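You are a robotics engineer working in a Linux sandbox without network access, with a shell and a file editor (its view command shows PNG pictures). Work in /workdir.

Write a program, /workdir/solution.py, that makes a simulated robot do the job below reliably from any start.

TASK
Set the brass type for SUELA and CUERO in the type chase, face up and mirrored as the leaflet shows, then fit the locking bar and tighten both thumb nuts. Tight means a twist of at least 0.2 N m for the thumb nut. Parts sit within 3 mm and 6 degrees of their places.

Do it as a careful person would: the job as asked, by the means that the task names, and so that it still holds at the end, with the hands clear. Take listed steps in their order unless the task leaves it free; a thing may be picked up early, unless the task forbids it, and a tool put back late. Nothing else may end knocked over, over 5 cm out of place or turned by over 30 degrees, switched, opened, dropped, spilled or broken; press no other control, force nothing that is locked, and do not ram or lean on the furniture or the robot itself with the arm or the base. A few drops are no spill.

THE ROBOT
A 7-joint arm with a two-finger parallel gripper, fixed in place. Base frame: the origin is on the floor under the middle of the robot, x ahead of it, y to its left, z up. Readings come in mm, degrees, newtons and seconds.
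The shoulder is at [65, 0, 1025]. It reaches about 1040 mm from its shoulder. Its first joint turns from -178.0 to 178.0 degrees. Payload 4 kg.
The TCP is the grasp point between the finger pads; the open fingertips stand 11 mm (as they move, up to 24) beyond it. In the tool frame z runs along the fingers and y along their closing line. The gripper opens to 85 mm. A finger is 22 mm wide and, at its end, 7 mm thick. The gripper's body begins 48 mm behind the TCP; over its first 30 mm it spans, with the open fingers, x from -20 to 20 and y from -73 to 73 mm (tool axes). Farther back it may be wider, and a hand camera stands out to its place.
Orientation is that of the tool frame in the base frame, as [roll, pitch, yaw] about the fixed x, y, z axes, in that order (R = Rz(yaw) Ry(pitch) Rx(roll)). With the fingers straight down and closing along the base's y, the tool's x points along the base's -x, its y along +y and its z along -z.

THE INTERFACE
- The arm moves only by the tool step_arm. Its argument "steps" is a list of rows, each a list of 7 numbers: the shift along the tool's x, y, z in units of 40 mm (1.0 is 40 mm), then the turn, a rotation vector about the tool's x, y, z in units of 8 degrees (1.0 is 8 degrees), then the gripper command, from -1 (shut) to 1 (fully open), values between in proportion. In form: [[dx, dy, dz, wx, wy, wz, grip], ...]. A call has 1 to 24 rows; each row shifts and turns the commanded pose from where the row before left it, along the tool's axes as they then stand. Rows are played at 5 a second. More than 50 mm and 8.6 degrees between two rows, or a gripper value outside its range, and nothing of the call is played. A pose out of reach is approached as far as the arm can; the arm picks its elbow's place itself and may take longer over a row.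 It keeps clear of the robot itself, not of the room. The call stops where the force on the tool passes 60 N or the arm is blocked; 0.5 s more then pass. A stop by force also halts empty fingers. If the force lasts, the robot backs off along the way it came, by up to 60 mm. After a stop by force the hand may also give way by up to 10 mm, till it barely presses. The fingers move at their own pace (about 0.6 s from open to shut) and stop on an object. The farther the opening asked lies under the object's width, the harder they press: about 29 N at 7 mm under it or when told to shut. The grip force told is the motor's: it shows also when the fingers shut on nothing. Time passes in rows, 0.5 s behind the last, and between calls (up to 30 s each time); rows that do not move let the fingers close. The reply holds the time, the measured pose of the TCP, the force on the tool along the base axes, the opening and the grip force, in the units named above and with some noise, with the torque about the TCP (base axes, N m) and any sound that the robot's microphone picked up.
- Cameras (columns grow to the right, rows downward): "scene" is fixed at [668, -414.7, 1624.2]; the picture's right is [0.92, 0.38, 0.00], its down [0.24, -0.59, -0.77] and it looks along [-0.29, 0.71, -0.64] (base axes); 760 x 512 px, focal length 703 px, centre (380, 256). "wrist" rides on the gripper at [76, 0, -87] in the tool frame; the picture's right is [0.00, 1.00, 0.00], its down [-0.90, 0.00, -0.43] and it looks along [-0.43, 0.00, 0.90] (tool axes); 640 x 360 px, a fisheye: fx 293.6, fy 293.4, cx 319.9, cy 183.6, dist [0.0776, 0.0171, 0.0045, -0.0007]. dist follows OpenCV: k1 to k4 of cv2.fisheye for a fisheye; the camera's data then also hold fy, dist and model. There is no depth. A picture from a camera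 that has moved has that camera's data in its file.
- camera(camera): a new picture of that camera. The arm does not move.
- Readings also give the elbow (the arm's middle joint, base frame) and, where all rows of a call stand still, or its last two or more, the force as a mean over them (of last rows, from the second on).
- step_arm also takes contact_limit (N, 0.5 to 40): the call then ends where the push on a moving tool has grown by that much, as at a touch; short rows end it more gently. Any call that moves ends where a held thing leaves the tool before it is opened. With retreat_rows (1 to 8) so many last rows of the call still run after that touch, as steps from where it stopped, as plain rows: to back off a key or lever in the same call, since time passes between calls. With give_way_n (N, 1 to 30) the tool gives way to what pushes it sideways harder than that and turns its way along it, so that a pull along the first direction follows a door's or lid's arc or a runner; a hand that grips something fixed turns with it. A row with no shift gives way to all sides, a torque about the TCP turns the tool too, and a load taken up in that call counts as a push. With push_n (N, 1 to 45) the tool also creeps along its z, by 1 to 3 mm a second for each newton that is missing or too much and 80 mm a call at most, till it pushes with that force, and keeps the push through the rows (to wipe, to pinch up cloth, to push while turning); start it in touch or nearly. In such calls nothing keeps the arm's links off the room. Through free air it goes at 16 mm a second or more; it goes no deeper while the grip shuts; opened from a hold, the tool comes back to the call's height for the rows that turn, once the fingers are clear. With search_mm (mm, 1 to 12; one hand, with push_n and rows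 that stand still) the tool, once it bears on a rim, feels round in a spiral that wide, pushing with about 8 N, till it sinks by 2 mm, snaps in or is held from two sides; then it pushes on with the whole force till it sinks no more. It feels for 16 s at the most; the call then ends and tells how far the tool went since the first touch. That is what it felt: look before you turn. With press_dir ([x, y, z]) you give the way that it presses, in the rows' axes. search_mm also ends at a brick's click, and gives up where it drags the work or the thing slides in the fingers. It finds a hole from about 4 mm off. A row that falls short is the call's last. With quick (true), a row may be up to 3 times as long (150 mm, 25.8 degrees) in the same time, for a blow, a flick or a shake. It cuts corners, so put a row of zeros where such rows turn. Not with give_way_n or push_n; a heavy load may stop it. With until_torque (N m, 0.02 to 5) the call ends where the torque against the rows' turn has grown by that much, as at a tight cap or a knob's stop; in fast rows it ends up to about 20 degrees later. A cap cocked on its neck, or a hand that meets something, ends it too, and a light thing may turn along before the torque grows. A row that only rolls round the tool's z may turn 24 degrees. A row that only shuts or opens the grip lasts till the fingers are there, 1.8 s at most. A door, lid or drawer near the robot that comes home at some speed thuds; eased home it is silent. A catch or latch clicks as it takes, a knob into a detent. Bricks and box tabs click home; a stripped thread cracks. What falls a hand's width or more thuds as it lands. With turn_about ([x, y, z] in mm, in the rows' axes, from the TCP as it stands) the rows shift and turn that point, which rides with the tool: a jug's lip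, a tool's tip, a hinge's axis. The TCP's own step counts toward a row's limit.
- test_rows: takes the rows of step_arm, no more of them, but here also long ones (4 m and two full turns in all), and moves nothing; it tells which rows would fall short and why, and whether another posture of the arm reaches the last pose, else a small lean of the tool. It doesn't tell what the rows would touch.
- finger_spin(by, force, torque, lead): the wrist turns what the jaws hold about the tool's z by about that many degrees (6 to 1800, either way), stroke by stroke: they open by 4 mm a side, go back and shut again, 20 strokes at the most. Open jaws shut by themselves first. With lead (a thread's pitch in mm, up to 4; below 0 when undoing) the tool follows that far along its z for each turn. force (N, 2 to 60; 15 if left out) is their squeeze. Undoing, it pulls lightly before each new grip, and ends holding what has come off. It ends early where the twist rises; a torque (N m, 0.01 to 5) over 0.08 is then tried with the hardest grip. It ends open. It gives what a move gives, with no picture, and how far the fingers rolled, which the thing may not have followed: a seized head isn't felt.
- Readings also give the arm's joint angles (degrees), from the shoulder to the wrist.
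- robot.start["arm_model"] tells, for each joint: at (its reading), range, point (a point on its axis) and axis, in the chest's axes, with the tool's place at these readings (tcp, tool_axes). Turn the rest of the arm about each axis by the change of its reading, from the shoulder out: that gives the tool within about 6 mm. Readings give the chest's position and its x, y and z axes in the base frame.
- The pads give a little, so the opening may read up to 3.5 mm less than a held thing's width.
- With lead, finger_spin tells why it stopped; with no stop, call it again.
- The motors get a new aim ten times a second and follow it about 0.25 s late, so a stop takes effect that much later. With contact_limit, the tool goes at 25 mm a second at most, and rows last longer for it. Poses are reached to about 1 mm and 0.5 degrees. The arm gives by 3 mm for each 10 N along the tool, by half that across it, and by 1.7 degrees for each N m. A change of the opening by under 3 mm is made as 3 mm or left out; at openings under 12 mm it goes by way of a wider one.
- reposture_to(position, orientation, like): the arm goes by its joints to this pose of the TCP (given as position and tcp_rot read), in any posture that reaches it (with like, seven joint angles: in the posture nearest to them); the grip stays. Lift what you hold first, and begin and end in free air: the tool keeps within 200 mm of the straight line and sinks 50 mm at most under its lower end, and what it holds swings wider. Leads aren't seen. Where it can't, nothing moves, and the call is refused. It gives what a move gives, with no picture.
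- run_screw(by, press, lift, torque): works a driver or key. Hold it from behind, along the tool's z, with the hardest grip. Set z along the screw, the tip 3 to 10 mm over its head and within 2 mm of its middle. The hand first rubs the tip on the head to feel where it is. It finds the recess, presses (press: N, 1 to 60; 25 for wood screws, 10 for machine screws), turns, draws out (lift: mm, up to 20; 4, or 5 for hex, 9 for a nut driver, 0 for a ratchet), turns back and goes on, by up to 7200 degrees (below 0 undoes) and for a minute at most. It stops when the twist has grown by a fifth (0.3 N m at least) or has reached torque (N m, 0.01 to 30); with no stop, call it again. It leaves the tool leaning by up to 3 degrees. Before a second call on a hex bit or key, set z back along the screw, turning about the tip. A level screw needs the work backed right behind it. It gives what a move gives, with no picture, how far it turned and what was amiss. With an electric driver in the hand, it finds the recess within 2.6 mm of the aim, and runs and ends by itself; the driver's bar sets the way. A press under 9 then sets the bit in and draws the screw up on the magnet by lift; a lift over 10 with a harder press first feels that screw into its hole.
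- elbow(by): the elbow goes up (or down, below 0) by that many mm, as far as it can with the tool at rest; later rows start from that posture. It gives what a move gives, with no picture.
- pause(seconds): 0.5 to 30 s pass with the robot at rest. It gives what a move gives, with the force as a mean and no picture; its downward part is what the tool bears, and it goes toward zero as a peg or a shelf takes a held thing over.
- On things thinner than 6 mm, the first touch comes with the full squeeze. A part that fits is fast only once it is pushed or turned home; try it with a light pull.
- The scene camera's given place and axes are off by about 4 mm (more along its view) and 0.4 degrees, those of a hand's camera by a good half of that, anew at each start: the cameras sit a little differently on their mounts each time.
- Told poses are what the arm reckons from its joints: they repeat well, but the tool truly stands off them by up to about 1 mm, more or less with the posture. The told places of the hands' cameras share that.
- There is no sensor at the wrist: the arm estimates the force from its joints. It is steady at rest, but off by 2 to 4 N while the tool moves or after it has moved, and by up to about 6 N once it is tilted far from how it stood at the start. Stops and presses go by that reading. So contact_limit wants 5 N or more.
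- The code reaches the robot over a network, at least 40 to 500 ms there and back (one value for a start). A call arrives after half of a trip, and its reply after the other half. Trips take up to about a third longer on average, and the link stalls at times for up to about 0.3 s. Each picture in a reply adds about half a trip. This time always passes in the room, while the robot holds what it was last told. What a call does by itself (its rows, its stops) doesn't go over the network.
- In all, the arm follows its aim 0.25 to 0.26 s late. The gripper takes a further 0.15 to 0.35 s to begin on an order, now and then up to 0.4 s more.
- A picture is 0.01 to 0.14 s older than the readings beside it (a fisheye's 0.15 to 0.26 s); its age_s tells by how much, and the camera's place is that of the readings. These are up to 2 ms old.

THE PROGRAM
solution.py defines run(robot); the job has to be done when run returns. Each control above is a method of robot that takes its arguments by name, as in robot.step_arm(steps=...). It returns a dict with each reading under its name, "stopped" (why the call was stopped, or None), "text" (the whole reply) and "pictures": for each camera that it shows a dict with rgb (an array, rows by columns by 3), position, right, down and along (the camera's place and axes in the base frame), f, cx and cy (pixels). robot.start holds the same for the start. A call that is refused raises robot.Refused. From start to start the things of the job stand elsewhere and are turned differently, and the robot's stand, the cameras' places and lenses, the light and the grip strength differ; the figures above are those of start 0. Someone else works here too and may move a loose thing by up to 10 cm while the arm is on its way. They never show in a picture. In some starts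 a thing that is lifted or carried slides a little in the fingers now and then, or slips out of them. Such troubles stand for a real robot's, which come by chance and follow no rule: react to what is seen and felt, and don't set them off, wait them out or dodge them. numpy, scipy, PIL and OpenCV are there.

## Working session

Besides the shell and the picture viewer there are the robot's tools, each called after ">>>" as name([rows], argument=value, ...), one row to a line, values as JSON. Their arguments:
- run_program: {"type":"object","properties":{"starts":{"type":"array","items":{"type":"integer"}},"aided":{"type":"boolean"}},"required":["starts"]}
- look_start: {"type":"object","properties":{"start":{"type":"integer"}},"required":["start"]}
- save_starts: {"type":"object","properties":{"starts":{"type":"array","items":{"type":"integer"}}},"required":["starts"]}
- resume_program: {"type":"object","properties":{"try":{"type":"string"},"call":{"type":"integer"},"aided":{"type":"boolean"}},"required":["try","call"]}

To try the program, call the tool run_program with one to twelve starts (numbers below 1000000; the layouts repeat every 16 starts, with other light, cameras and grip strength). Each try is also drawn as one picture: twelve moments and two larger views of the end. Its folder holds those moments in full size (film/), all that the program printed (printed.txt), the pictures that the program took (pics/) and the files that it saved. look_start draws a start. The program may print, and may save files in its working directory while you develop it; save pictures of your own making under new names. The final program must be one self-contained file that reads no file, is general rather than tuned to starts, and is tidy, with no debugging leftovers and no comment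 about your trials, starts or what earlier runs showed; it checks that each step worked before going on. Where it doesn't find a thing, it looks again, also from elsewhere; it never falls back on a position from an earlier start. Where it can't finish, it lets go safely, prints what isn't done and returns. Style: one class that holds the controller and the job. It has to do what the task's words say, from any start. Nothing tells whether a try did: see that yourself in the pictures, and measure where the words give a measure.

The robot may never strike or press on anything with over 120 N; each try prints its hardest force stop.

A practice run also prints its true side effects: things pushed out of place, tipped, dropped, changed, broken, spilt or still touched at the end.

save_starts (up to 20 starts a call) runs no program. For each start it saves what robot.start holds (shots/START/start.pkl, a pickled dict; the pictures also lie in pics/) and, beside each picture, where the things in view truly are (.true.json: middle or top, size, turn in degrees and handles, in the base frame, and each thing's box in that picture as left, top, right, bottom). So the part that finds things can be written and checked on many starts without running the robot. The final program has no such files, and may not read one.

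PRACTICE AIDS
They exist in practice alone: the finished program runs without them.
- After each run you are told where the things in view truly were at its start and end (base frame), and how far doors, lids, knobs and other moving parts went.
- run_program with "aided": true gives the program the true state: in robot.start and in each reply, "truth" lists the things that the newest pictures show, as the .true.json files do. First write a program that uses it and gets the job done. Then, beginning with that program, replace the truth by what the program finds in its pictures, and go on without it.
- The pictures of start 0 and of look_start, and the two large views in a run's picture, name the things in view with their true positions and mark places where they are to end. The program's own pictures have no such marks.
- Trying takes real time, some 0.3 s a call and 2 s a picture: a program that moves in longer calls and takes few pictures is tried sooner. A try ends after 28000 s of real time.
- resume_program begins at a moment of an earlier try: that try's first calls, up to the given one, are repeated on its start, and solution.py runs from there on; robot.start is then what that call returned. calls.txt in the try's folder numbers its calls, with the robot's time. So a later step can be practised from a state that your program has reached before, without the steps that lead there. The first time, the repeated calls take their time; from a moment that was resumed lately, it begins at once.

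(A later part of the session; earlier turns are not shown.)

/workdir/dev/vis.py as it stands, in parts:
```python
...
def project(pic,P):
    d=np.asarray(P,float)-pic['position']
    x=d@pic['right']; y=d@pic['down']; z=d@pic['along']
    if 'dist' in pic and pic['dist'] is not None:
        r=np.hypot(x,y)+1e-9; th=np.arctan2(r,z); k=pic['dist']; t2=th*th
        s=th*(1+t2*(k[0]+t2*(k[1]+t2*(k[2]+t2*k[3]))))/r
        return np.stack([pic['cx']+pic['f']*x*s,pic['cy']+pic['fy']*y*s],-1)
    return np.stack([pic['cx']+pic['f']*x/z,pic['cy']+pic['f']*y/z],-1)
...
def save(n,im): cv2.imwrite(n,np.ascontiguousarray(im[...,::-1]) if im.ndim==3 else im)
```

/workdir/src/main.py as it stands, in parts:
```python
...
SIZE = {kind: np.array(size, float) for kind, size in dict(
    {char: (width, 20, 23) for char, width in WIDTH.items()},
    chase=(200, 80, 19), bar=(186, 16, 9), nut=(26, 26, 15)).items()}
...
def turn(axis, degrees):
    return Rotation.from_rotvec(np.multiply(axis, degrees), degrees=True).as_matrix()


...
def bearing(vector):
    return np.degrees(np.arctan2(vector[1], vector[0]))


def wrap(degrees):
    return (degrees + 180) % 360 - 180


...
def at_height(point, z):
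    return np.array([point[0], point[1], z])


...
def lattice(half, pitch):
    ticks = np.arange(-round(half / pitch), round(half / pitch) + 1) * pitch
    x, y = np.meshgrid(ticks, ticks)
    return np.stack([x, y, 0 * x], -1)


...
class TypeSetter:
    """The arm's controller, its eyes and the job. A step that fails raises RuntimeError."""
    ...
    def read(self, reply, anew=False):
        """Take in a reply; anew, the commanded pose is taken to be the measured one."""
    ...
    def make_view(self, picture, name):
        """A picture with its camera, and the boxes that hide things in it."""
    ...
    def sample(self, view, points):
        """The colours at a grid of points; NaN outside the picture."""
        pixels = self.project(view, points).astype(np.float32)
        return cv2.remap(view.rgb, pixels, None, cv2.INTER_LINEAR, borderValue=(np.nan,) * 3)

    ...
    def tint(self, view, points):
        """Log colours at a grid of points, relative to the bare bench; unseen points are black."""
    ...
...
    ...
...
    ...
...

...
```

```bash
        drawings = np.array([self.draw_block(guess, view.p, axes, rays, 2) for guess in guesses])
        inside = drawings[..., [0, 1, 4]].sum(2).max(0) > .5 if face_only else drawings[..., 5].min(0) < .93
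        use = inside & np.isfinite(colours[:, 0])
        use &= ~self.hidden(view, view.p + rays @ axes.T, view.fingers + list(boxes), .8)
        if use.sum() < .6 * inside.sum():
            return []
        rays, colours = rays[use], np.sqrt(colours[use] + 4)
        colours -= colours.mean(0)
        colours /= np.linalg.norm(colours)

        def misses(block):
            regions = self.draw_block(block, view.p, axes, rays, max(.95 * pixel, .35))
            regions = np.c_[regions, regions[:, :1] * rays[:, :2] / 10, regions[:, 5:] * rays[:, :2] / 10]
            block.shades = np.linalg.solve(regions.T @ regions + .5 * np.eye(10), regions.T @ colours)
            miss = (colours - regions @ block.shades).ravel()
            block.score = 1 - miss @ miss
            return miss

        def descend(block):
            miss = misses(block)
            for _ in range(10):
                slopes = np.column_stack([(misses(self.shifted(block, .1 * way)) - miss) / .1 for way in freedom])
                step = -np.linalg.lstsq(slopes, miss, rcond=None)[0].clip(-1.5, 1.5)
                for stride in (2, 1, .4):
                    trial = self.shifted(block, stride * step @ freedom)
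                    trial_miss = misses(trial)
                    if trial.score > block.score:
                        block, miss = trial, trial_miss
                        break
                if block is not trial or abs(step).max() < .02:
                    break
            return block

        return sorted((descend(self.shifted(guess, np.zeros(6))) for guess in guesses), key=lambda b: -b.score)

    def read_type(self, view, spot, radius=9):
        """The upright letter whose face lies near a spot, or None."""
        grid, face, best = lattice(12 + radius, .7), lattice(9.8, .7), {}
        stencils = {char: np.float32(ndtr(-self.glyph_distance(char, face[:, abs(face[0, :, 0]) <= width / 2]) / .7))
                    for char, width in WIDTH.items()}
        for yaw in range(0, 360, 6):
            R = turn(Z, yaw)
            patch = np.nan_to_num(self.sample(view, spot + grid @ R.T)[..., 2])
            for char, stencil in stencils.items():
                _, score, _, (column, row) = cv2.minMaxLoc(cv2.matchTemplate(patch, stencil, cv2.TM_CCOEFF_NORMED))
                if char not in best or score > best[char].score:
                    top = spot + R @ grid[row + stencil.shape[0] // 2, column + stencil.shape[1] // 2]
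                    best[char] = Record(kind=char, p=top - SIZE[char][2] / 2 * Z, R=R, score=score)
        guesses = sorted(best.values(), key=lambda guess: -guess.score)[:5]
        fits = self.fit_blocks(view, guesses)
        if fits:
            fits = self.fit_blocks(view, fits[:3])
        if fits and fits[0].score > .84 and (fits[0].shades[0] - fits[0].shades[4]).sum() > 0:
            return fits[0]
        return None

    def brass_spots(self, view, middle, half):
        """The middles of brass-coloured things round a place."""
        grid = at_height(middle, self.level + 12) + lattice(half, 1.5)
        tint = self.tint(view, grid)
        yellow = (tint[..., 1] - tint[..., 2] > .27) & (tint[..., 0] - tint[..., 1] < .4)
        share = cv2.GaussianBlur(np.float32(yellow), (0, 0), 4)
        return grid[(share == ndimage.maximum_filter(share, 11)) & (share > .4)]

    # ------------------------------------------------------------------ finding the work

    def in_chase(self, x, y, over_plate):
        return self.chase.p + self.chase.R @ [x, y, SIZE["chase"][2] / 2 + over_plate]

    def boxes(self):
        """The boxes of what is held and of the parts in the chase."""
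        boxes = [(self.chase.p + self.chase.R @ part.p, self.chase.R, SIZE[part.kind]) for part in self.fitted]
        if self.held:
            boxes.append((self.p + self.R @ self.held.p, self.R @ self.held.R, SIZE[self.held.kind]))
        return boxes

    def along_rows(self, p):
        """The hand's axes along the chase's rows at a place, the nearer way round first."""
        ways = [hand_axes(bearing(self.chase.R[:, 0]) + flip) for flip in (0, 180)]
        twist = self.wrist(self.aim, self.aim_R)[1]
        return sorted(ways, key=lambda R: (abs(self.wrist(p, R)[1]) > 140, abs(self.wrist(p, R)[1] - twist)))

    def within_reach(self, p):
        """The nearest place to p at its height that the upright hand reaches."""
        arm = at_height(p - SHOULDER, 0)
        most = np.sqrt((REACH - 15) ** 2 - (p[2] + TOOL_LENGTH - SHOULDER[2]) ** 2)
        return at_height(SHOULDER + unit(arm) * np.clip(np.linalg.norm(arm), 300, most), p[2])

    def spot_chase(self, view):
        """The chase anywhere in a picture, or None."""
        middle = view.p + view.R[:, 2] * (self.level - view.p[2]) / view.R[2, 2]
        self.chase = self.chase or Record(p=middle, R=np.eye(3))
        fits = [self.fit_outline([view], guess) for guess in self.search_outline(view, "chase", middle, 450, 3)]
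        best = max(fits, key=lambda fit: fit.score)
        return best if best.score > .4 else None

    def find_chase(self):
        """Find the chase roughly; where the scene camera does not show it, look from elsewhere."""
        view = self.make_view(self.robot.start["pictures"]["scene"], "scene")
        found = self.spot_chase(view)
        for swing in (35, -70, 35):
            if found:
                break
            spin = turn(Z, swing)
            self.travel(SHOULDER + spin @ (self.aim - SHOULDER), hand_axes(bearing(self.aim - SHOULDER) + swing))
            view = self.look("scene")
            found = self.spot_chase(view) or self.spot_chase(self.look())
        if not found:
            raise RuntimeError("the chase was not found")
        self.chase, self.map_middle, self.back, self.bench = found, found.p, found.R[:, 1], False
        self.map_bench(view)

    def locate_chase(self):
        """Look at the chase from well above, wherever it has got to."""
        for attempt in range(4):
            above = self.within_reach(self.in_chase(0, 0, 170))
            self.travel(above, self.along_rows(above)[attempt % 2])
            view = self.look()
            fits = [self.fit_outline([view], guess, (8, 6, 4, 2, 2), boxes=self.boxes()[len(self.fitted):])
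                    for guess in self.search_outline(view, "chase", self.chase.p, 250, 2)]
            best = max(fits, key=lambda fit: fit.score)
            if best.score > .35:
                self.chase = best
                return view
            self.chase = self.spot_chase(self.look("scene")) or self.chase
        raise RuntimeError("the chase was not found again")

    def calibrate(self):
        """Feel the chase's height, then fit its pose and the wrist camera's mount to views from three sides."""
        high = self.locate_chase()
        with_height = np.vstack([ON_LEVEL, np.eye(6)[2]])
        self.chase = self.fit_outline([high], self.chase, (8, 4, 2, 2), with_height)
        above = self.in_chase(0, 0, 78)
        twist, first = self.wrist(self.aim, self.aim_R)[1], bearing(self.aim_R[:, 0])
        views = []
        for swing in (0, 90, 180):
            self.travel(above, hand_axes(first - np.sign(twist) * swing))
            views.append(self.look())
        self.grip(0)
        self.glide(self.in_chase(0, 0, TIP + 14), step=15)
        if not self.feel(self.in_chase(0, 0, TIP - 12), limit=5):
            raise RuntimeError("the chase was not felt")
        self.level = self.p[2] - TIP - SIZE["chase"][2]
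        self.chase.p = at_height(self.chase.p, self.level + SIZE["chase"][2] / 2)
        self.rise()
        fit = self.fit_outline(views, self.chase, (12, 8, 6, 4, 2, 2), calibrate=True)
        if fit.score < .5:
            raise RuntimeError("the views of the chase disagree")
        self.chase, self.mount = fit, fit.mount

    def check_chase(self, view):
        """Bring the chase's pose up to date from a close view."""
        fit = self.fit_outline([view], self.chase, boxes=self.boxes())
        if fit.score < .45:
            return False
        self.chase = fit
        return True

    def scan(self, view):
        """The loose parts in a view from above."""
        self.map_bench(view)
        middle, found = view.p + view.R[:, 2] * (self.level - view.p[2]) / view.R[2, 2], []
        for spot in self.brass_spots(view, middle, 380):
            if unit(view.p - spot)[2] > .65 and self.overhang(spot)[0] < 25:
                found.append(self.read_type(view, spot + (view.p - spot) * 11 / (view.p - spot)[2]))
        for kind, count, least in (("bar", 3, .6), ("nut", 5, .5)):
            for guess in self.search_outline(view, kind, middle, 380, count):
                fit = self.fit_outline([view], guess, (4, 2, 2))
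                found.append(fit if fit.score > least else None)
        found = [thing for thing in found if thing and self.overhang(thing.p)[0] < 25
                 and (abs((thing.p - self.chase.p) @ self.chase.R) > SIZE["chase"] / 2)[:2].any()]
        for thing in found:
            thing.clearness = thing.score + unit(view.p - thing.p)[2]
        return found

    def survey(self, close=False):
        """List the loose parts anew, from places high over the bench or, closely, from more and lower ones."""
        self.rise()
        self.grip(85)
        R = self.along_rows(self.chase.p)[close]
        way = np.sign(R[:, 0] @ self.chase.R[:, 0])
        places = [(way * x, 0) for x in (-270, -110, 50, 210)]
        if close:
            places = [(way * x, y) for y, order in ((-130, 1), (60, -1)) for x in range(-310, 260, 110)[::order]]
        found = []
        for x, y in places:
            self.travel(self.within_reach(at_height(self.in_chase(x, y, 0), self.level + (160 if close else 230))), R)
            found += self.scan(self.look())
        self.loose = []
        for thing in sorted(found, key=lambda thing: -thing.clearness):
            if all(np.linalg.norm(thing.p - other.p) > (60 if thing.kind == other.kind == "bar" else 14)
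                   for other in self.loose):
                self.loose.append(thing)

    # ------------------------------------------------------------------ taking and putting down

    def clearance(self, p, R, gap, thing):
        """The least distance from the open fingers at a pose to the other things."""
        edge = itertools.product((-11, -4, 4, 11), (-gap / 2 - 7, -gap / 2, gap / 2, gap / 2 + 7), (TIP, TIP - 12))
        points = p + np.array(list(edge)) @ R.T
        handle = (self.in_chase(0, -83, -8), self.chase.R, np.array([18, 86, 20]))
        boxes = [(other.p, other.R, SIZE[other.kind]) for other in self.loose + [self.chase] if other is not thing]
        return min((abs((points - middle) @ axes) - size / 2).max(1).min() for middle, axes, size in boxes + [handle])

    def grasp_pose(self, thing, heading, pitch, roll):
        """The hand's pose for a grasp, and whether the thing can go to the chase in it."""
        size, R = SIZE[thing.kind], hand_axes(heading, pitch, roll)
        flat = hand_axes(heading)
        width = 26 if thing.kind == "nut" else abs(flat[:, 1] @ thing.R) @ size
        final = pitch == 0 and (thing.kind == "nut" or abs(flat[:, 1] @ thing.R[:, 1]) > .9)
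        lowest = 11 * abs(R[2, 0]) + (width / 2 + 13) * abs(R[2, 1]) + {"bar": 2}.get(thing.kind, 4)
        middle = thing.p
        if final and thing.kind in WIDTH:
            # The fingers stay over the pocket's rim, and behind the side that will meet the last letter set.
            lowest = max(lowest, 12)
            middle = thing.p - thing.R[:, 0] * (12.5 - size[0] / 2)
        p = middle + R[:, 2] * ((lowest - size[2] / 2) / R[2, 2] - TIP)
        return Record(p=p, R=R, width=width, final=final, angles=(heading, pitch, roll))

    def plan_grasp(self, thing):
        """The best grasp that the arm reaches and that keeps clear of other things."""
        first, step = bearing(thing.R[:, 0]), {"nut": 15, "bar": 180}.get(thing.kind, 90)
        twist, options = self.wrist(self.aim, self.aim_R)[1], []
        for swing, pitch, roll in itertools.product(range(0, 360, step), (0, 20, 28, 36, 44, 50), (0, -4, 4, -8, 8)):
            grasp = self.grasp_pose(thing, first + swing, pitch, roll)
            if not self.reachable(grasp.p, grasp.R):
                continue
            grasp.final &= thing.kind == "nut" or self.reachable(self.chase.p, self.chase.R @ thing.R.T @ grasp.R)
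            sides = grasp.p + np.array([[96, 0, -87], [0, 60, -60], [0, -60, -60]]) @ grasp.R.T
            grasp.cost = (30 * (not grasp.final) + .3 * pitch + .2 * roll ** 2
                          + abs(self.wrist(grasp.p, grasp.R)[1] - twist) / 100
                          + 3 * max(0, self.overhang(sides).max() - 25)
                          + 20 * max(0, 3 - self.clearance(grasp.p, grasp.R, grasp.width + 9, thing)))
            options.append(grasp)
        if not options:
            raise RuntimeError(f"{thing.kind} is out of reach")
        return min(options, key=lambda grasp: grasp.cost)

    def recognise(self, view, thing):
        """What a close view shows at a thing's place, or None."""
        if thing.kind in WIDTH:
            return self.read_type(view, thing.p + SIZE[thing.kind][2] / 2 * Z, 12)
        fit = self.fit_outline([view], thing, (12, 8, 4, 2, 2))
        return fit if fit.score > .5 else None

    def choose(self, kind):
        """The loose part of a kind that is easiest to take; look for one if none is known."""
        for close in (None, False, True):
            if close is not None:
                self.survey(close)
            known = [thing for thing in self.loose if thing.kind == kind]
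            if known:
                return min(known, key=lambda thing: self.plan_grasp(thing).cost)
        raise RuntimeError(f"no {kind} was found")

    def pick(self, thing):
        """Look at a thing closely and take it."""
        for _ in range(3):
            grasp = self.plan_grasp(thing)
            self.gap = grasp.width + 18
            self.travel(grasp.p - 55 * grasp.R[:, 2], grasp.R)
            seen = self.recognise(self.look(), thing)
            if not seen:
                self.loose = []
                raise RuntimeError(f"{thing.kind} is not where it was seen")
            if seen.kind in "SO" and seen.R[:, 0] @ thing.R[:, 0] < 0:
                seen.R = seen.R @ turn(Z, 180)
            seen.R = thing.R if seen.kind == "nut" else seen.R
            swing = wrap(bearing(seen.R[:, 0]) - bearing(thing.R[:, 0]))
            steady = np.linalg.norm(seen.p - thing.p) < 8 and abs(swing) < 10
            kind, thing.kind, thing.p, thing.R = thing.kind, seen.kind, seen.p, seen.R
            if kind != seen.kind:
                raise RuntimeError(f"what was taken for {kind} is {seen.kind}")
            if steady:
                break
        else:
            raise RuntimeError(f"{thing.kind} does not keep its place")
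        heading, pitch, roll = grasp.angles
        final, grasp = grasp.final, self.grasp_pose(thing, heading + swing, pitch, roll)
        self.gap = grasp.width + 9
        self.glide(grasp.p - 28 * grasp.R[:, 2], grasp.R, step=10)
        if self.feel(grasp.p, step=3, limit=9) and np.linalg.norm(self.p - grasp.p) > 2.5:
            self.loose = []
            raise RuntimeError(f"the fingers met something on their way round {thing.kind}")
        self.grip(0)
        if abs(self.reply["opening"] - grasp.width) > 2.5:
            self.grip(grasp.width + 9)
            self.loose = []
            raise RuntimeError(f"the fingers missed {thing.kind}")
        square = hand_axes(heading + swing, pitch)
        self.loose = [other for other in self.loose if other is not thing]
        self.held = Record(kind=thing.kind, p=(thing.p - self.p) @ self.R * [1, 0, 1], R=square.T @ thing.R,
                           width=grasp.width, final=final)

    def hand_for(self, p, R):
        """The hand's pose that puts the held thing at a pose."""
        hand = R @ self.held.R.T
        return p - hand @ self.held.p, hand

    def let_go(self):
        width, self.held = self.held.width, None
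        self.grip(width + 8)
        self.rise()

    def park(self):
        """Put the held thing down on a bare spot that the upright hand reaches well."""
        self.rise()
        room = 2.5 * ndimage.distance_transform_edt(self.bare_bench(self.look("scene")))
        held, size = self.held, SIZE[self.held.kind]
        here = self.aim + self.aim_R @ held.p
        level = hand_axes(bearing(self.aim_R[:, 0]), np.degrees(np.arcsin(self.aim_R[2, 0]))) @ held.R
        height = abs(level[2]) @ size / 2
        options = []
        for p in (at_height(self.map_middle, self.level + height) + lattice(330, 15)).reshape(-1, 3):
            for extra in (0, -25, 25, -50, 50):
                R = turn(Z, bearing(p - SHOULDER) - bearing(here - SHOULDER) + extra) @ level
                spine = p + np.outer(np.linspace(-.5, .5, 7) * size[0], R[:, 0])
                space = self.on_map(room, spine).min()
                if space > 20 and 340 < np.hypot(*(p - SHOULDER)[:2]) < 660 and self.reachable(*self.hand_for(p, R)):
                    cost = np.linalg.norm(p - here) + abs(extra) + 20 * max(0, 50 - space)
                    options.append((cost + 3 * max(0, (p - self.map_middle) @ self.back - 60), p, R))
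        if not options:
            raise RuntimeError(f"there is no room to put {held.kind} down")
        _, p, R = min(options, key=lambda option: option[0])
        goal, hand = self.hand_for(p, R)
        self.glide(at_height(goal, self.level + CARRY), hand)
        self.glide(goal + 30 * Z, step=12)
        self.feel(goal - 6 * Z, step=2)
        self.let_go()
        self.loose.append(Record(kind=held.kind, p=p, R=R))

    def fetch(self, kind):
        """Take a part in a grasp fit for the chase, by way of a nearer spot if need be."""
        thing = self.choose(kind)
        for _ in range(4):
            self.pick(thing)
            if self.held.final:
                return
            self.park()
            thing = self.loose[-1]
        raise RuntimeError(f"{kind} could not be taken upright")

    # ------------------------------------------------------------------ the job

    def held_for(self, x, y, bottom, swing=0):
        """The hand's pose with the held part at a place in the chase, its underside that far over the plate."""
        middle = self.in_chase(x, y, bottom + SIZE[self.held.kind][2] / 2)
        return self.hand_for(middle, self.chase.R @ turn(Z, swing))

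    def underside(self):
        """How far the held part's underside is over the plate."""
        return (self.p + self.R @ self.held.p)[2] - SIZE[self.held.kind][2] / 2 - self.in_chase(0, 0, 0)[2]

    def hover(self, x, y, bottom, swing=0):
        """Bring the held part over a place in the chase, and see where the chase is now."""
        for _ in range(3):
            self.travel(*self.held_for(x, y, max(bottom, 34), swing))
            view = self.look()
            if self.check_chase(view):
                return view
            self.locate_chase()
        raise RuntimeError("the chase is not where it was seen")

    def lower(self, x, y, rim, bottom, swing=0):
        """Lower the held part to just over a rim, aim anew and go on down; tell whether it touched."""
        p, R = self.held_for(x, y, rim + 1.5, swing)
        if self.feel(p, R):
            return True
        return self.feel(self.held_for(x, y, bottom, swing)[0] + at_height(p - self.p, 0), step=1.2)

    def check_letter(self, view):
        """See how the letter sits in the fingers."""
        block = Record(kind=self.held.kind, p=self.p + self.R @ self.held.p, R=self.R @ self.held.R)
        freedom = np.array([[*self.R[:, 0], 0, 0, 0], [0, 0, 0, *4 * self.R[:, 1]]])
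        fits = self.fit_blocks(view, [block], freedom)
        if fits:
            return (fits[0].p - block.p) @ self.R[:, 0], turn_between(block.R, fits[0].R)[1], fits[0].score

    def set_letter(self, row, char):
        """Set the next letter of a row: into the pocket, along it up to its neighbour, and down."""
        before = [part for part in self.fitted if part.row is row]
        half = WIDTH[char] / 2
        end = before[-1].p[0] - WIDTH[before[-1].kind] / 2 if before else row.half
        last = len(before) == len(row.word) - 1
        entry = end - half - min(4, (end + row.half) / 2 - half)
        self.fetch(char)
        self.check_letter(self.look())
        self.check_letter(self.hover(entry - 5, row.y, 0))
        self.glide(*self.held_for(entry, row.y, 23), step=6)
        for along, across in ((0, 0), (0, .6), (0, -.6), (-.7, 0), (.7, 0), (0, 1.2), (0, -1.2)):
            touched = self.lower(entry + along, row.y + across, 0, 1.5 - POCKET_DEPTH)
            if not touched or self.underside() < 2.5 - POCKET_DEPTH:
                break
            self.glide(self.aim + 4 * Z, step=4)
        else:
            raise RuntimeError(f"{char} does not go into its pocket")
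        place = entry + along if last else end - half + .3
        if not last:
            self.glide(self.held_for(place, row.y, 1.2 - POCKET_DEPTH)[0], step=1.5)
        self.feel(self.aim - (self.underside() + POCKET_DEPTH + 1.5) * Z, step=1, limit=5)
        self.let_go()
        view = self.look()
        self.check_chase(view)
        block = Record(kind=char, p=self.in_chase(place, row.y, SIZE[char][2] / 2 - POCKET_DEPTH), R=self.chase.R)
        fits = self.fit_blocks(view, [block], face_only=True)
        seen = fits[0] if fits else block
        self.fitted.append(Record(kind=char, row=row, p=(seen.p - self.chase.p) @ self.chase.R))

    def press_on(self, x):
        """The height over the plate at which the shut fingers touch, between the rows."""
        p = self.in_chase(x, 0, TIP)
        R = self.along_rows(p)[0]
        self.gap = 0
        self.travel(p + 26 * Z, R)
        self.feel(p + 5 * Z)
        height = self.p[2] - p[2]
        self.rise()
        return height

    def fit_bar(self):
        """Thread the bar on both studs and let it down between the rows."""
        self.fetch("bar")
        swing = 0 if (self.held.R.T @ X)[0] * self.along_rows(self.chase.p)[0][:, 0] @ self.chase.R[:, 0] > 0 else 180
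        view = self.hover(0, 0, STUD_HEIGHT + 10, swing)
        bar = Record(kind="bar", p=self.p + self.R @ self.held.p, R=self.R @ self.held.R)
        freedom = np.array([[*self.R[:, 0], 0, 0, 0], [0, 0, 0, *self.R[:, 1]], [*self.R[:, 2], 0, 0, 0]])
        fit = self.fit_outline([view], bar, (10, 6, 4, 2, 2), freedom)
        if fit.score > .5:
            self.held.p, self.held.R = (fit.p - self.p) @ self.R, self.R.T @ fit.R
        lowest = SIZE["S"][2] - POCKET_DEPTH + 1 - (self.held.p[2] + SIZE["bar"][2] / 2 - TIP)
        self.glide(*self.held_for(0, 0, STUD_HEIGHT + 6, swing), step=6)
        for along, across in ((0, 0), (0, 1), (0, -1), (1, 0), (-1, 0)):
            if not self.lower(along, across, STUD_HEIGHT, lowest, swing) or self.underside() < STUD_HEIGHT - 4:
                break
            self.glide(self.aim + 4 * Z, step=4)
        else:
            raise RuntimeError("the bar does not go onto its studs")
        self.let_go()
        heights = [self.press_on(x) for x in (-58, 58)]
        if max(heights) > SIZE["bar"][2] + 2.5:
            raise RuntimeError("the bar does not lie on the plate")
        self.fitted.append(Record(kind="bar", row=None, p=(SIZE["chase"] + SIZE["bar"]) * Z / 2))

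    def fit_nut(self, x):
        """Put a thumb nut on a stud and spin it down until it is tight."""
        self.fetch("nut")
        hand = hand_axes(bearing(self.chase.R[:, 0]) + (0 if x < 0 else 180))
        self.held.R = hand.T @ self.chase.R
        view = self.hover(x, 0, STUD_HEIGHT + 10)
        nut = Record(kind="nut", p=self.p + self.R @ self.held.p, R=self.R @ self.held.R)
        fit = self.fit_outline([view], nut, freedom=np.array([[*self.R[:, 0], 0, 0, 0]]))
        self.glide(*self.held_for(x, 0, STUD_HEIGHT + 6), step=6)
        self.lower(x, 0, STUD_HEIGHT, STUD_HEIGHT - 10)
        if self.underside() > STUD_HEIGHT - 3:
            self.play([(self.aim, self.aim_R)] * 3, push_n=8, search_mm=3)
        if self.underside() > STUD_HEIGHT - 3:
            raise RuntimeError("the nut does not go onto its stud")
        self.held = None
        for _ in range(8):
            self.read(self.robot.finger_spin(by=1800, lead=1., torque=TWIST), anew=True)
            self.gap = self.reply["opening"]
            if "torque asked" in (self.reply["stopped"] or ""):
                break
        else:
            raise RuntimeError("the nut does not get tight")
        self.rise()
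        self.fitted.append(Record(kind="nut", row=None, p=np.array([x, 0, 26.])))

    def attempt(self, step, *arguments):
        """Do a step, and begin it again where it fails."""
        for tries_left in range(5, -1, -1):
            try:
                return step(*arguments)
            except (RuntimeError, self.robot.Refused) as trouble:
                print(f"{step.__name__}: {trouble}")
                if not tries_left:
                    raise
                self.free_hand()

    def free_hand(self):
        """Put down whatever is held and get clear of the bench."""
        try:
            self.rise()
            if self.held:
                self.park()
        except (RuntimeError, self.robot.Refused) as trouble:
            print(f"while freeing the hand: {trouble}")

    def work(self):
        steps = [("finding the chase", self.find_chase), ("measuring the chase", self.calibrate)]
        steps += [(f"{char} of {row.word}", self.set_letter, row, char) for row in ROWS for char in row.word]
        steps += [("the locking bar", self.fit_bar)]
        steps += [(f"the {name} thumb nut", self.fit_nut, x) for name, x in (("first", STUD_X), ("second", -STUD_X))]
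        try:
            while steps:
                self.attempt(*steps[0][1:])
                steps.pop(0)
        except (RuntimeError, self.robot.Refused):
            self.free_hand()
        self.glide(self.within_reach(at_height(self.aim, max(self.aim[2], self.level + 200))))
        print("Not done: " + ", ".join(step[0] for step in steps) if steps else "The job is done.")


def run(robot):
    TypeSetter(robot).work()
E
cat > /tmp/t4.py <<'E'
import sys,pickle,time; sys.path.insert(0,'/workdir/src'); sys.path.insert(0,'/workdir/dev')
from main import *
from truth import things
from base import truth_frame
np.set_printoptions(suppress=True,precision=2,linewidth=200)
for s in range(16):
    st=pickle.load(open(f'shots/{s}/start.pkl','rb')); c,yaw,u,vv=truth_frame(things(s)[0])
    T=TypeSetter(Record(start=st)); t0=time.time(); v=T.make_view(st['pictures']['scene'],'scene')
    middle = v.p + v.R[:, 2] * (T.level - v.p[2]) / v.R[2, 2]
    fits=[T.fit_outline([v],g) for g in T.search_outline(v,'chase',middle,450,3)]
    print(s,[(np.round((f.p-c)[:2]),round(wrap(bearing(f.R[:,0])-yaw),1),round(float(f.score),2)) for f in fits],round(time.time()-t0,1))
E
python /tmp/t4.py
```

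```text
0 [(array([  1., -10.]), np.float64(0.4), 0.86), (array([-126., -170.]), np.float64(-176.2), 0.2), (array([-434., -389.]), np.float64(44.0), 0.16)] 1.7
1 [(array([10.,  0.]), np.float64(0.2), 0.82), (array([328., 337.]), np.float64(76.9), 0.16), (array([ 462., -451.]), np.float64(32.8), 0.5)] 1.6
2 [(array([-3.,  4.]), np.float64(0.0), 0.98), (array([-496.,  415.]), np.float64(-58.6), 0.16), (array([-507.,  377.]), np.float64(-64.2), 0.17)] 1.6
3 [(array([-7., -4.]), np.float64(-0.1), 0.89), (array([276., 437.]), np.float64(-89.1), 0.18), (array([264., 448.]), np.float64(-83.7), 0.16)] 1.6
4 [(array([ 9., 10.]), np.float64(0.7), 0.84), (array([ 435., -389.]), np.float64(141.3), 0.25), (array([ 426., -270.]), np.float64(133.3), 0.31)] 1.6
5 [(array([-1., -4.]), np.float64(0.0), 0.84), (array([-145., -137.]), np.float64(-180.0), 0.27), (array([ 512., -457.]), np.float64(129.7), 0.26)] 1.6
6 [(array([-5.,  3.]), np.float64(-0.4), 0.66), (array([ 441., -578.]), np.float64(151.9), 0.24), (array([ 472., -617.]), np.float64(-178.7), 0.15)] 1.7
7 [(array([ 5., -9.]), np.float64(0.2), 0.84), (array([ 519., -357.]), np.float64(137.9), 0.19), (array([ 555., -386.]), np.float64(117.1), 0.24)] 1.6
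8 [(array([ 1., -7.]), np.float64(0.0), 0.94), (array([290., -17.]), np.float64(-30.2), 0.2), (array([-215.,    2.]), np.float64(179.9), 0.31)] 1.6
9 [(array([-1., -1.]), np.float64(0.1), 0.97), (array([-124., -329.]), np.float64(45.2), 0.11), (array([-106., -327.]), np.float64(45.8), 0.11)] 1.6
10 [(array([-6., 16.]), np.float64(-0.2), 0.89), (array([214., 236.]), np.float64(-5.4), 0.36), (array([109.,  92.]), np.float64(-175.4), 0.15)] 1.6
11 [(array([ 9., -4.]), np.float64(-0.0), 0.77), (array([ 347., -492.]), np.float64(49.3), 0.23), (array([ 370., -490.]), np.float64(52.1), 0.18)] 1.6
12 [(array([-4.,  2.]), np.float64(-0.4), 0.91), (array([-533.,  -75.]), np.float64(-47.1), 0.04), (array([-531.,  -45.]), np.float64(-49.6), 0.01)] 1.6
13 [(array([ 3., 10.]), np.float64(-0.4), 0.9), (array([-149., -136.]), np.float64(179.7), 0.2), (array([-154., -357.]), np.float64(45.0), 0.11)] 1.6
14 [(array([ 9., -6.]), np.float64(-0.1), 0.54), (array([-472.,  453.]), np.float64(-160.0), 0.12), (array([ -99., -295.]), np.float64(-179.8), 0.2)] 1.6
15 [(array([-6., -7.]), np.float64(-0.5), 0.87), (array([-161., -250.]), np.float64(179.6), 0.29), (array([318., 355.]), np.float64(81.1), 0.17)] 1.6
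```

```bash
cd /workdir; cat > /tmp/t5.py <<'E'
import sys,pickle,time; sys.path.insert(0,'/workdir/src'); sys.path.insert(0,'/workdir/dev')
from main import *
from base import truth_frame
np.set_printoptions(suppress=True,precision=1,linewidth=200)
def kind(t): n=t['name']; return n[7].upper() if 'letter' in n else 'bar' if 'bar' in n else 'nut' if 'nut' in n else None
for run in ('006_start1','006_start8','006_start14'):
    D=dict(pickle.load(open(f'runs/{run}/log.pkl','rb'))); x=pickle.load(open(f'dev/x_{run}.pkl','rb')); st=D['start']
    T=TypeSetter(Record(start=st)); T.find_chase(); T.mount=x[4:10]; T.level=x[2]-19; T.chase=Record(kind='chase',p=np.r_[x[:2],x[2]-9.5],R=turn(Z,x[3])); print(run,x)
    v=T.make_view(st['pictures']['wrist'],'wrist'); Rc=T.R.T@v.told_R; pc=T.R.T@(v.told-T.p)
    def V(n,gap=85):
        v=T.make_view(D[n]['pictures']['wrist'],'wrist'); T.R=v.told_R@Rc.T; T.p=v.told-T.R@pc; T.reply={'opening':gap}; return T.make_view(D[n]['pictures']['wrist'],'wrist')
    TT=[t for t in st['truth'] if kind(t)]
    for n in ('sv0','sv1','sv2'):
        t0=time.time(); F=T.scan(V(n)); o=[]
        for f in F:
            t=min(TT,key=lambda t:np.linalg.norm(t['centre']-f.p)); d=(f.p-t['centre'])[:2]
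            o.append(f"{f.kind}{'' if f.kind==kind(t) and np.linalg.norm(d)<12 else '!!!'+kind(t)} {d} {wrap(bearing(f.R[:,0])-t['yaw']):.0f} s{f.score:.2f} c{f.clearness-f.score:.2f}")
        print(n,round(time.time()-t0,1),'; '.join(o))
    o=[]
    for n in D:
        if n[0].isdigit():
            t=TT[0]; v=V(n,30); t=min([t for t in TT if t['name']==n.split('_')[1]],key=lambda t:np.linalg.norm(t['centre']-T.p)); p=np.array(t['centre']); p[2]=T.level+SIZE[kind(t)][2]/2
            f=T.recognise(v,Record(kind=kind(t),p=p+[1,-2,0],R=turn(Z,t['yaw']+1)))
            o.append(f"{kind(t)}:{f.kind} {(f.p-p)[:2]} {wrap(bearing(f.R[:,0])-t['yaw']):.0f} s{f.score:.2f}" if f else kind(t)+':None')
    print('close','; '.join(o))
E
python /tmp/t5.py
```

```text
006_start1 [390.4 477.6 761.4 -45.3   2.4   3.2  -3.8  -0.1  -0.4   0.   10.6  19.1  40.5  42.    6.    0.3]
sv0 2.2 T [-3.4 -1.5] -0 s0.95 c0.85; R [-2.9 -1.8] -1 s0.95 c0.87; E [-3.9 -0.8] 0 s0.94 c0.89; A [-3.  -1.2] -0 s0.95 c0.91; nut [-3.5 -1.2] 31 s0.89 c0.90
sv1 2.4 T [-3.2  0.4] -1 s0.90 c0.96
sv2 2.2 E [-3.8 -2.9] 1 s0.95 c0.81; S [-2.8 -2.7] 179 s0.94 c0.73; O [-1.8 -0.8] 180 s0.92 c0.98; E [-1.8 -1.4] 1 s0.96 c0.85; bar [-2.3 -1.3] 180 s0.80 c0.89; nut [-3.  -1.1] -178 s0.83 c0.91
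close S:None; U:U [-1.1 -0.5] 0 s0.93; E:E [-1.4  0.2] -1 s0.85; L:L [-1.5 -0.8] -0 s0.86; A:A [-1.9  0.5] -1 s0.91; C:C [-1.8 -0.6] 0 s0.84; U:U [-1.4  0.3] 0 s0.91; E:E [-2.1 -0. ] 0 s0.93; R:R [-2.1  0.2] 0 s0.91; O:O [-1.4 -0. ] 0 s0.93; bar:bar [-1.4  0.2] -0 s0.95; nut:nut [-1.7 -0.2] -4 s0.69; nut:nut [-2.2  0.4] -7 s0.75
006_start8 [615.6 308.2 763.2 -90.    3.    4.   -6.9  -0.5   0.1   0.2  10.5  19.   40.5  41.8   6.    0.3]
sv0 2.2 L!!!S [-3.4 10.6] -173 s0.85 c0.81; R [ 0.2 -2.9] 1 s0.97 c0.84; T [-0.4 -2.6] -0 s0.95 c0.85; E [ 0.3 -2.3] -0 s0.96 c0.89; U [ 0.5 -2.9] 1 s0.97 c0.87; nut [ 0.2 -2.8] -86 s0.83 c0.76
sv1 2.3 R [ 0.5 -1.8] -0 s0.94 c1.00; T [-0.1 -2.2] -0 s0.92 c0.96; nut [-0.1 -2.4] -88 s0.78 c0.86
sv2 2.3 E [-0.2 -4.3] -3 s0.95 c0.65; L [-0.3 -2.1] 2 s0.95 c0.81; U [-0.5 -2.1] 1 s0.96 c0.86; O [ 0.4 -1.3] 2 s0.96 c0.91; nut [ 0.3 -2.7] 58 s0.97 c0.95
close S:S [ 0.3 -1.7] 0 s0.94; U:U [ 0.4 -1.5] 1 s0.91; E:E [ 0.6 -1.6] 1 s0.93; L:L [ 0.6 -1.6] -0 s0.95; A:A [ 0.2 -1.8] -1 s0.96; C:C [ 0.5 -1.5] -1 s0.94; U:U [ 0.7 -2.2] 1 s0.90; E:E [ 0.6 -1.5] -0 s0.93; R:R [ 0.9 -1.3] 0 s0.93; O:O [ 1.  -1.3] -0 s0.94; bar:bar [ 0.3 -2.9] 0 s0.75; nut:nut [ 0.6 -1.6] -13 s0.89; nut:nut [ 0.  -1.8] 6 s0.67
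006_start14 [534.  408.3 755.  -45.2  -1.5  -2.6   2.   -0.2   0.    0.3  10.6  19.1  40.7  42.    6.    0.3]
sv0 2.1 T [0.1 1.3] -0 s0.95 c0.85; S [0.8 1.2] 0 s0.96 c0.84; U [0.6 0.9] 1 s0.97 c0.89; A [-0.1  2.1] 0 s0.94 c0.96; E [1.9 1.3] -0 s0.96 c0.81
sv1 2.6 T [0.3 2. ] 0 s0.92 c0.96; E [1.3 1.9] -0 s0.96 c0.88
sv2 2.0 A [-0.2  0.8] -0 s0.94 c0.70; U [0.1 3. ] -0 s0.95 c0.95; O [0.1 2.7] 1 s0.93 c0.90; bar [0.8 1.7] 179 s0.75 c0.82; nut [1.  2.6] -149 s1.00 c0.97; nut [0.8 2.2] 148 s1.00 c0.99
close S:S [0.3 1.5] -180 s0.91; U:U [-0.2  2.4] -1 s0.93; E:None; L:None; A:A [-0.   0.8] 0 s0.92; C:C [0.3 1.4] -1 s0.91; U:U [0.5 1.2] 0 s0.93; E:E [-0.5  1.7] 0 s0.90; R:R [0.5 1.7] 0 s0.90; O:O [-0.2  1.6] 2 s0.92; bar:bar [-0.3  1.9] -0 s0.81; nut:nut [0.6 2. ] 1 s0.64; nut:nut [0.  1.6] 8 s0.92
```

```bash
cd /workdir; cat > /tmp/t6.py <<'E'
exec(open('/tmp/t5.py').read().split("for run in")[0])
from vis import save
ims=[];ims2=[]
for run in ('006_start1','006_start8','006_start14'):
    D=dict(pickle.load(open(f'runs/{run}/log.pkl','rb'))); x=pickle.load(open(f'dev/x_{run}.pkl','rb')); st=D['start']
    T=TypeSetter(Record(start=st)); T.find_chase(); T.mount=x[4:10]; T.level=x[2]-19; T.chase=Record(kind='chase',p=np.r_[x[:2],x[2]-9.5],R=turn(Z,x[3]))
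    v=T.make_view(st['pictures']['wrist'],'wrist'); Rc=T.R.T@v.told_R; pc=T.R.T@(v.told-T.p)
    def V(n,gap=85):
        v=T.make_view(D[n]['pictures']['wrist'],'wrist'); T.R=v.told_R@Rc.T; T.p=v.told-T.R@pc; T.reply={'opening':gap}; return T.make_view(D[n]['pictures']['wrist'],'wrist')
    TT=[t for t in st['truth'] if kind(t)]
    row=[]
    for n in ('sv0','sv2'):
        v=V(n); middle=v.p + v.R[:, 2] * (T.level - v.p[2]) / v.R[2, 2]; g=at_height(middle,T.level+12)+lattice(330,1.5); t=T.tint(v,g)
        y=t[...,1]-t[...,2]; row+= [np.nan_to_num(T.sample(v,g)).astype(np.uint8), np.repeat(np.clip(y*600,0,255).astype(np.uint8)[...,None],3,2)]
        sh=cv2.GaussianBlur(np.float32(np.clip(y,0,.4)),(0,0),4); sh=ndimage.maximum_filter(sh,7)
        print([(kind(t),round(float(ndimage.map_coordinates(sh,[[(t['centre'][1]-middle[1]+330)/1.5],[(t['centre'][0]-middle[0]+330)/1.5]],order=1)[0]),2)) for t in TT if 0<T.project(v,np.array(t['centre']))[1]<350])
    ims.append(np.hstack(row))
    for n in D:
        if n[0].isdigit() and 'letter' in n:
            v=V(n,30); ims2.append(cv2.resize(v.rgb[30:230,240:400].astype(np.uint8),None,fx=1.1,fy=1.1))
save('dev/v.png',np.vstack(ims)); save('dev/v2.png',np.vstack([np.hstack(ims2[i:i+10]) for i in (0,10,20)]))
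E
python /tmp/t6.py
```

```text
[('S', 0.21), ('A', 0.21), ('U', 0.14), ('E', 0.28), ('R', 0.31), ('nut', 0.0), ('T', 0.31)]
[('S', 0.35), ('E', 0.31), ('A', 0.34), ('C', 0.16), ('U', 0.3), ('E', 0.34), ('R', 0.37), ('O', 0.21), ('bar', 0.0), ('nut', 0.0), ('nut', 0.01), ('T', 0.37)]
[('S', 0.27), ('E', 0.28), ('A', 0.15), ('U', 0.25), ('R', 0.32), ('nut', 0.01), ('T', 0.31)]
[('S', 0.31), ('U', 0.32), ('E', 0.34), ('L', 0.32), ('A', 0.35), ('C', 0.15), ('U', 0.35), ('R', 0.37), ('O', 0.29), ('nut', 0.0), ('nut', 0.03), ('T', 0.36)]
[('S', 0.32), ('E', 0.32), ('A', 0.26), ('U', 0.27), ('R', 0.2), ('bar', 0.0), ('T', 0.31)]
[('S', 0.37), ('U', 0.22), ('E', 0.37), ('L', 0.15), ('A', 0.36), ('C', 0.15), ('U', 0.37), ('R', 0.32), ('O', 0.3), ('bar', 0.0), ('nut', 0.0), ('nut', 0.0), ('T', 0.37), ('M', 0.15)]
```

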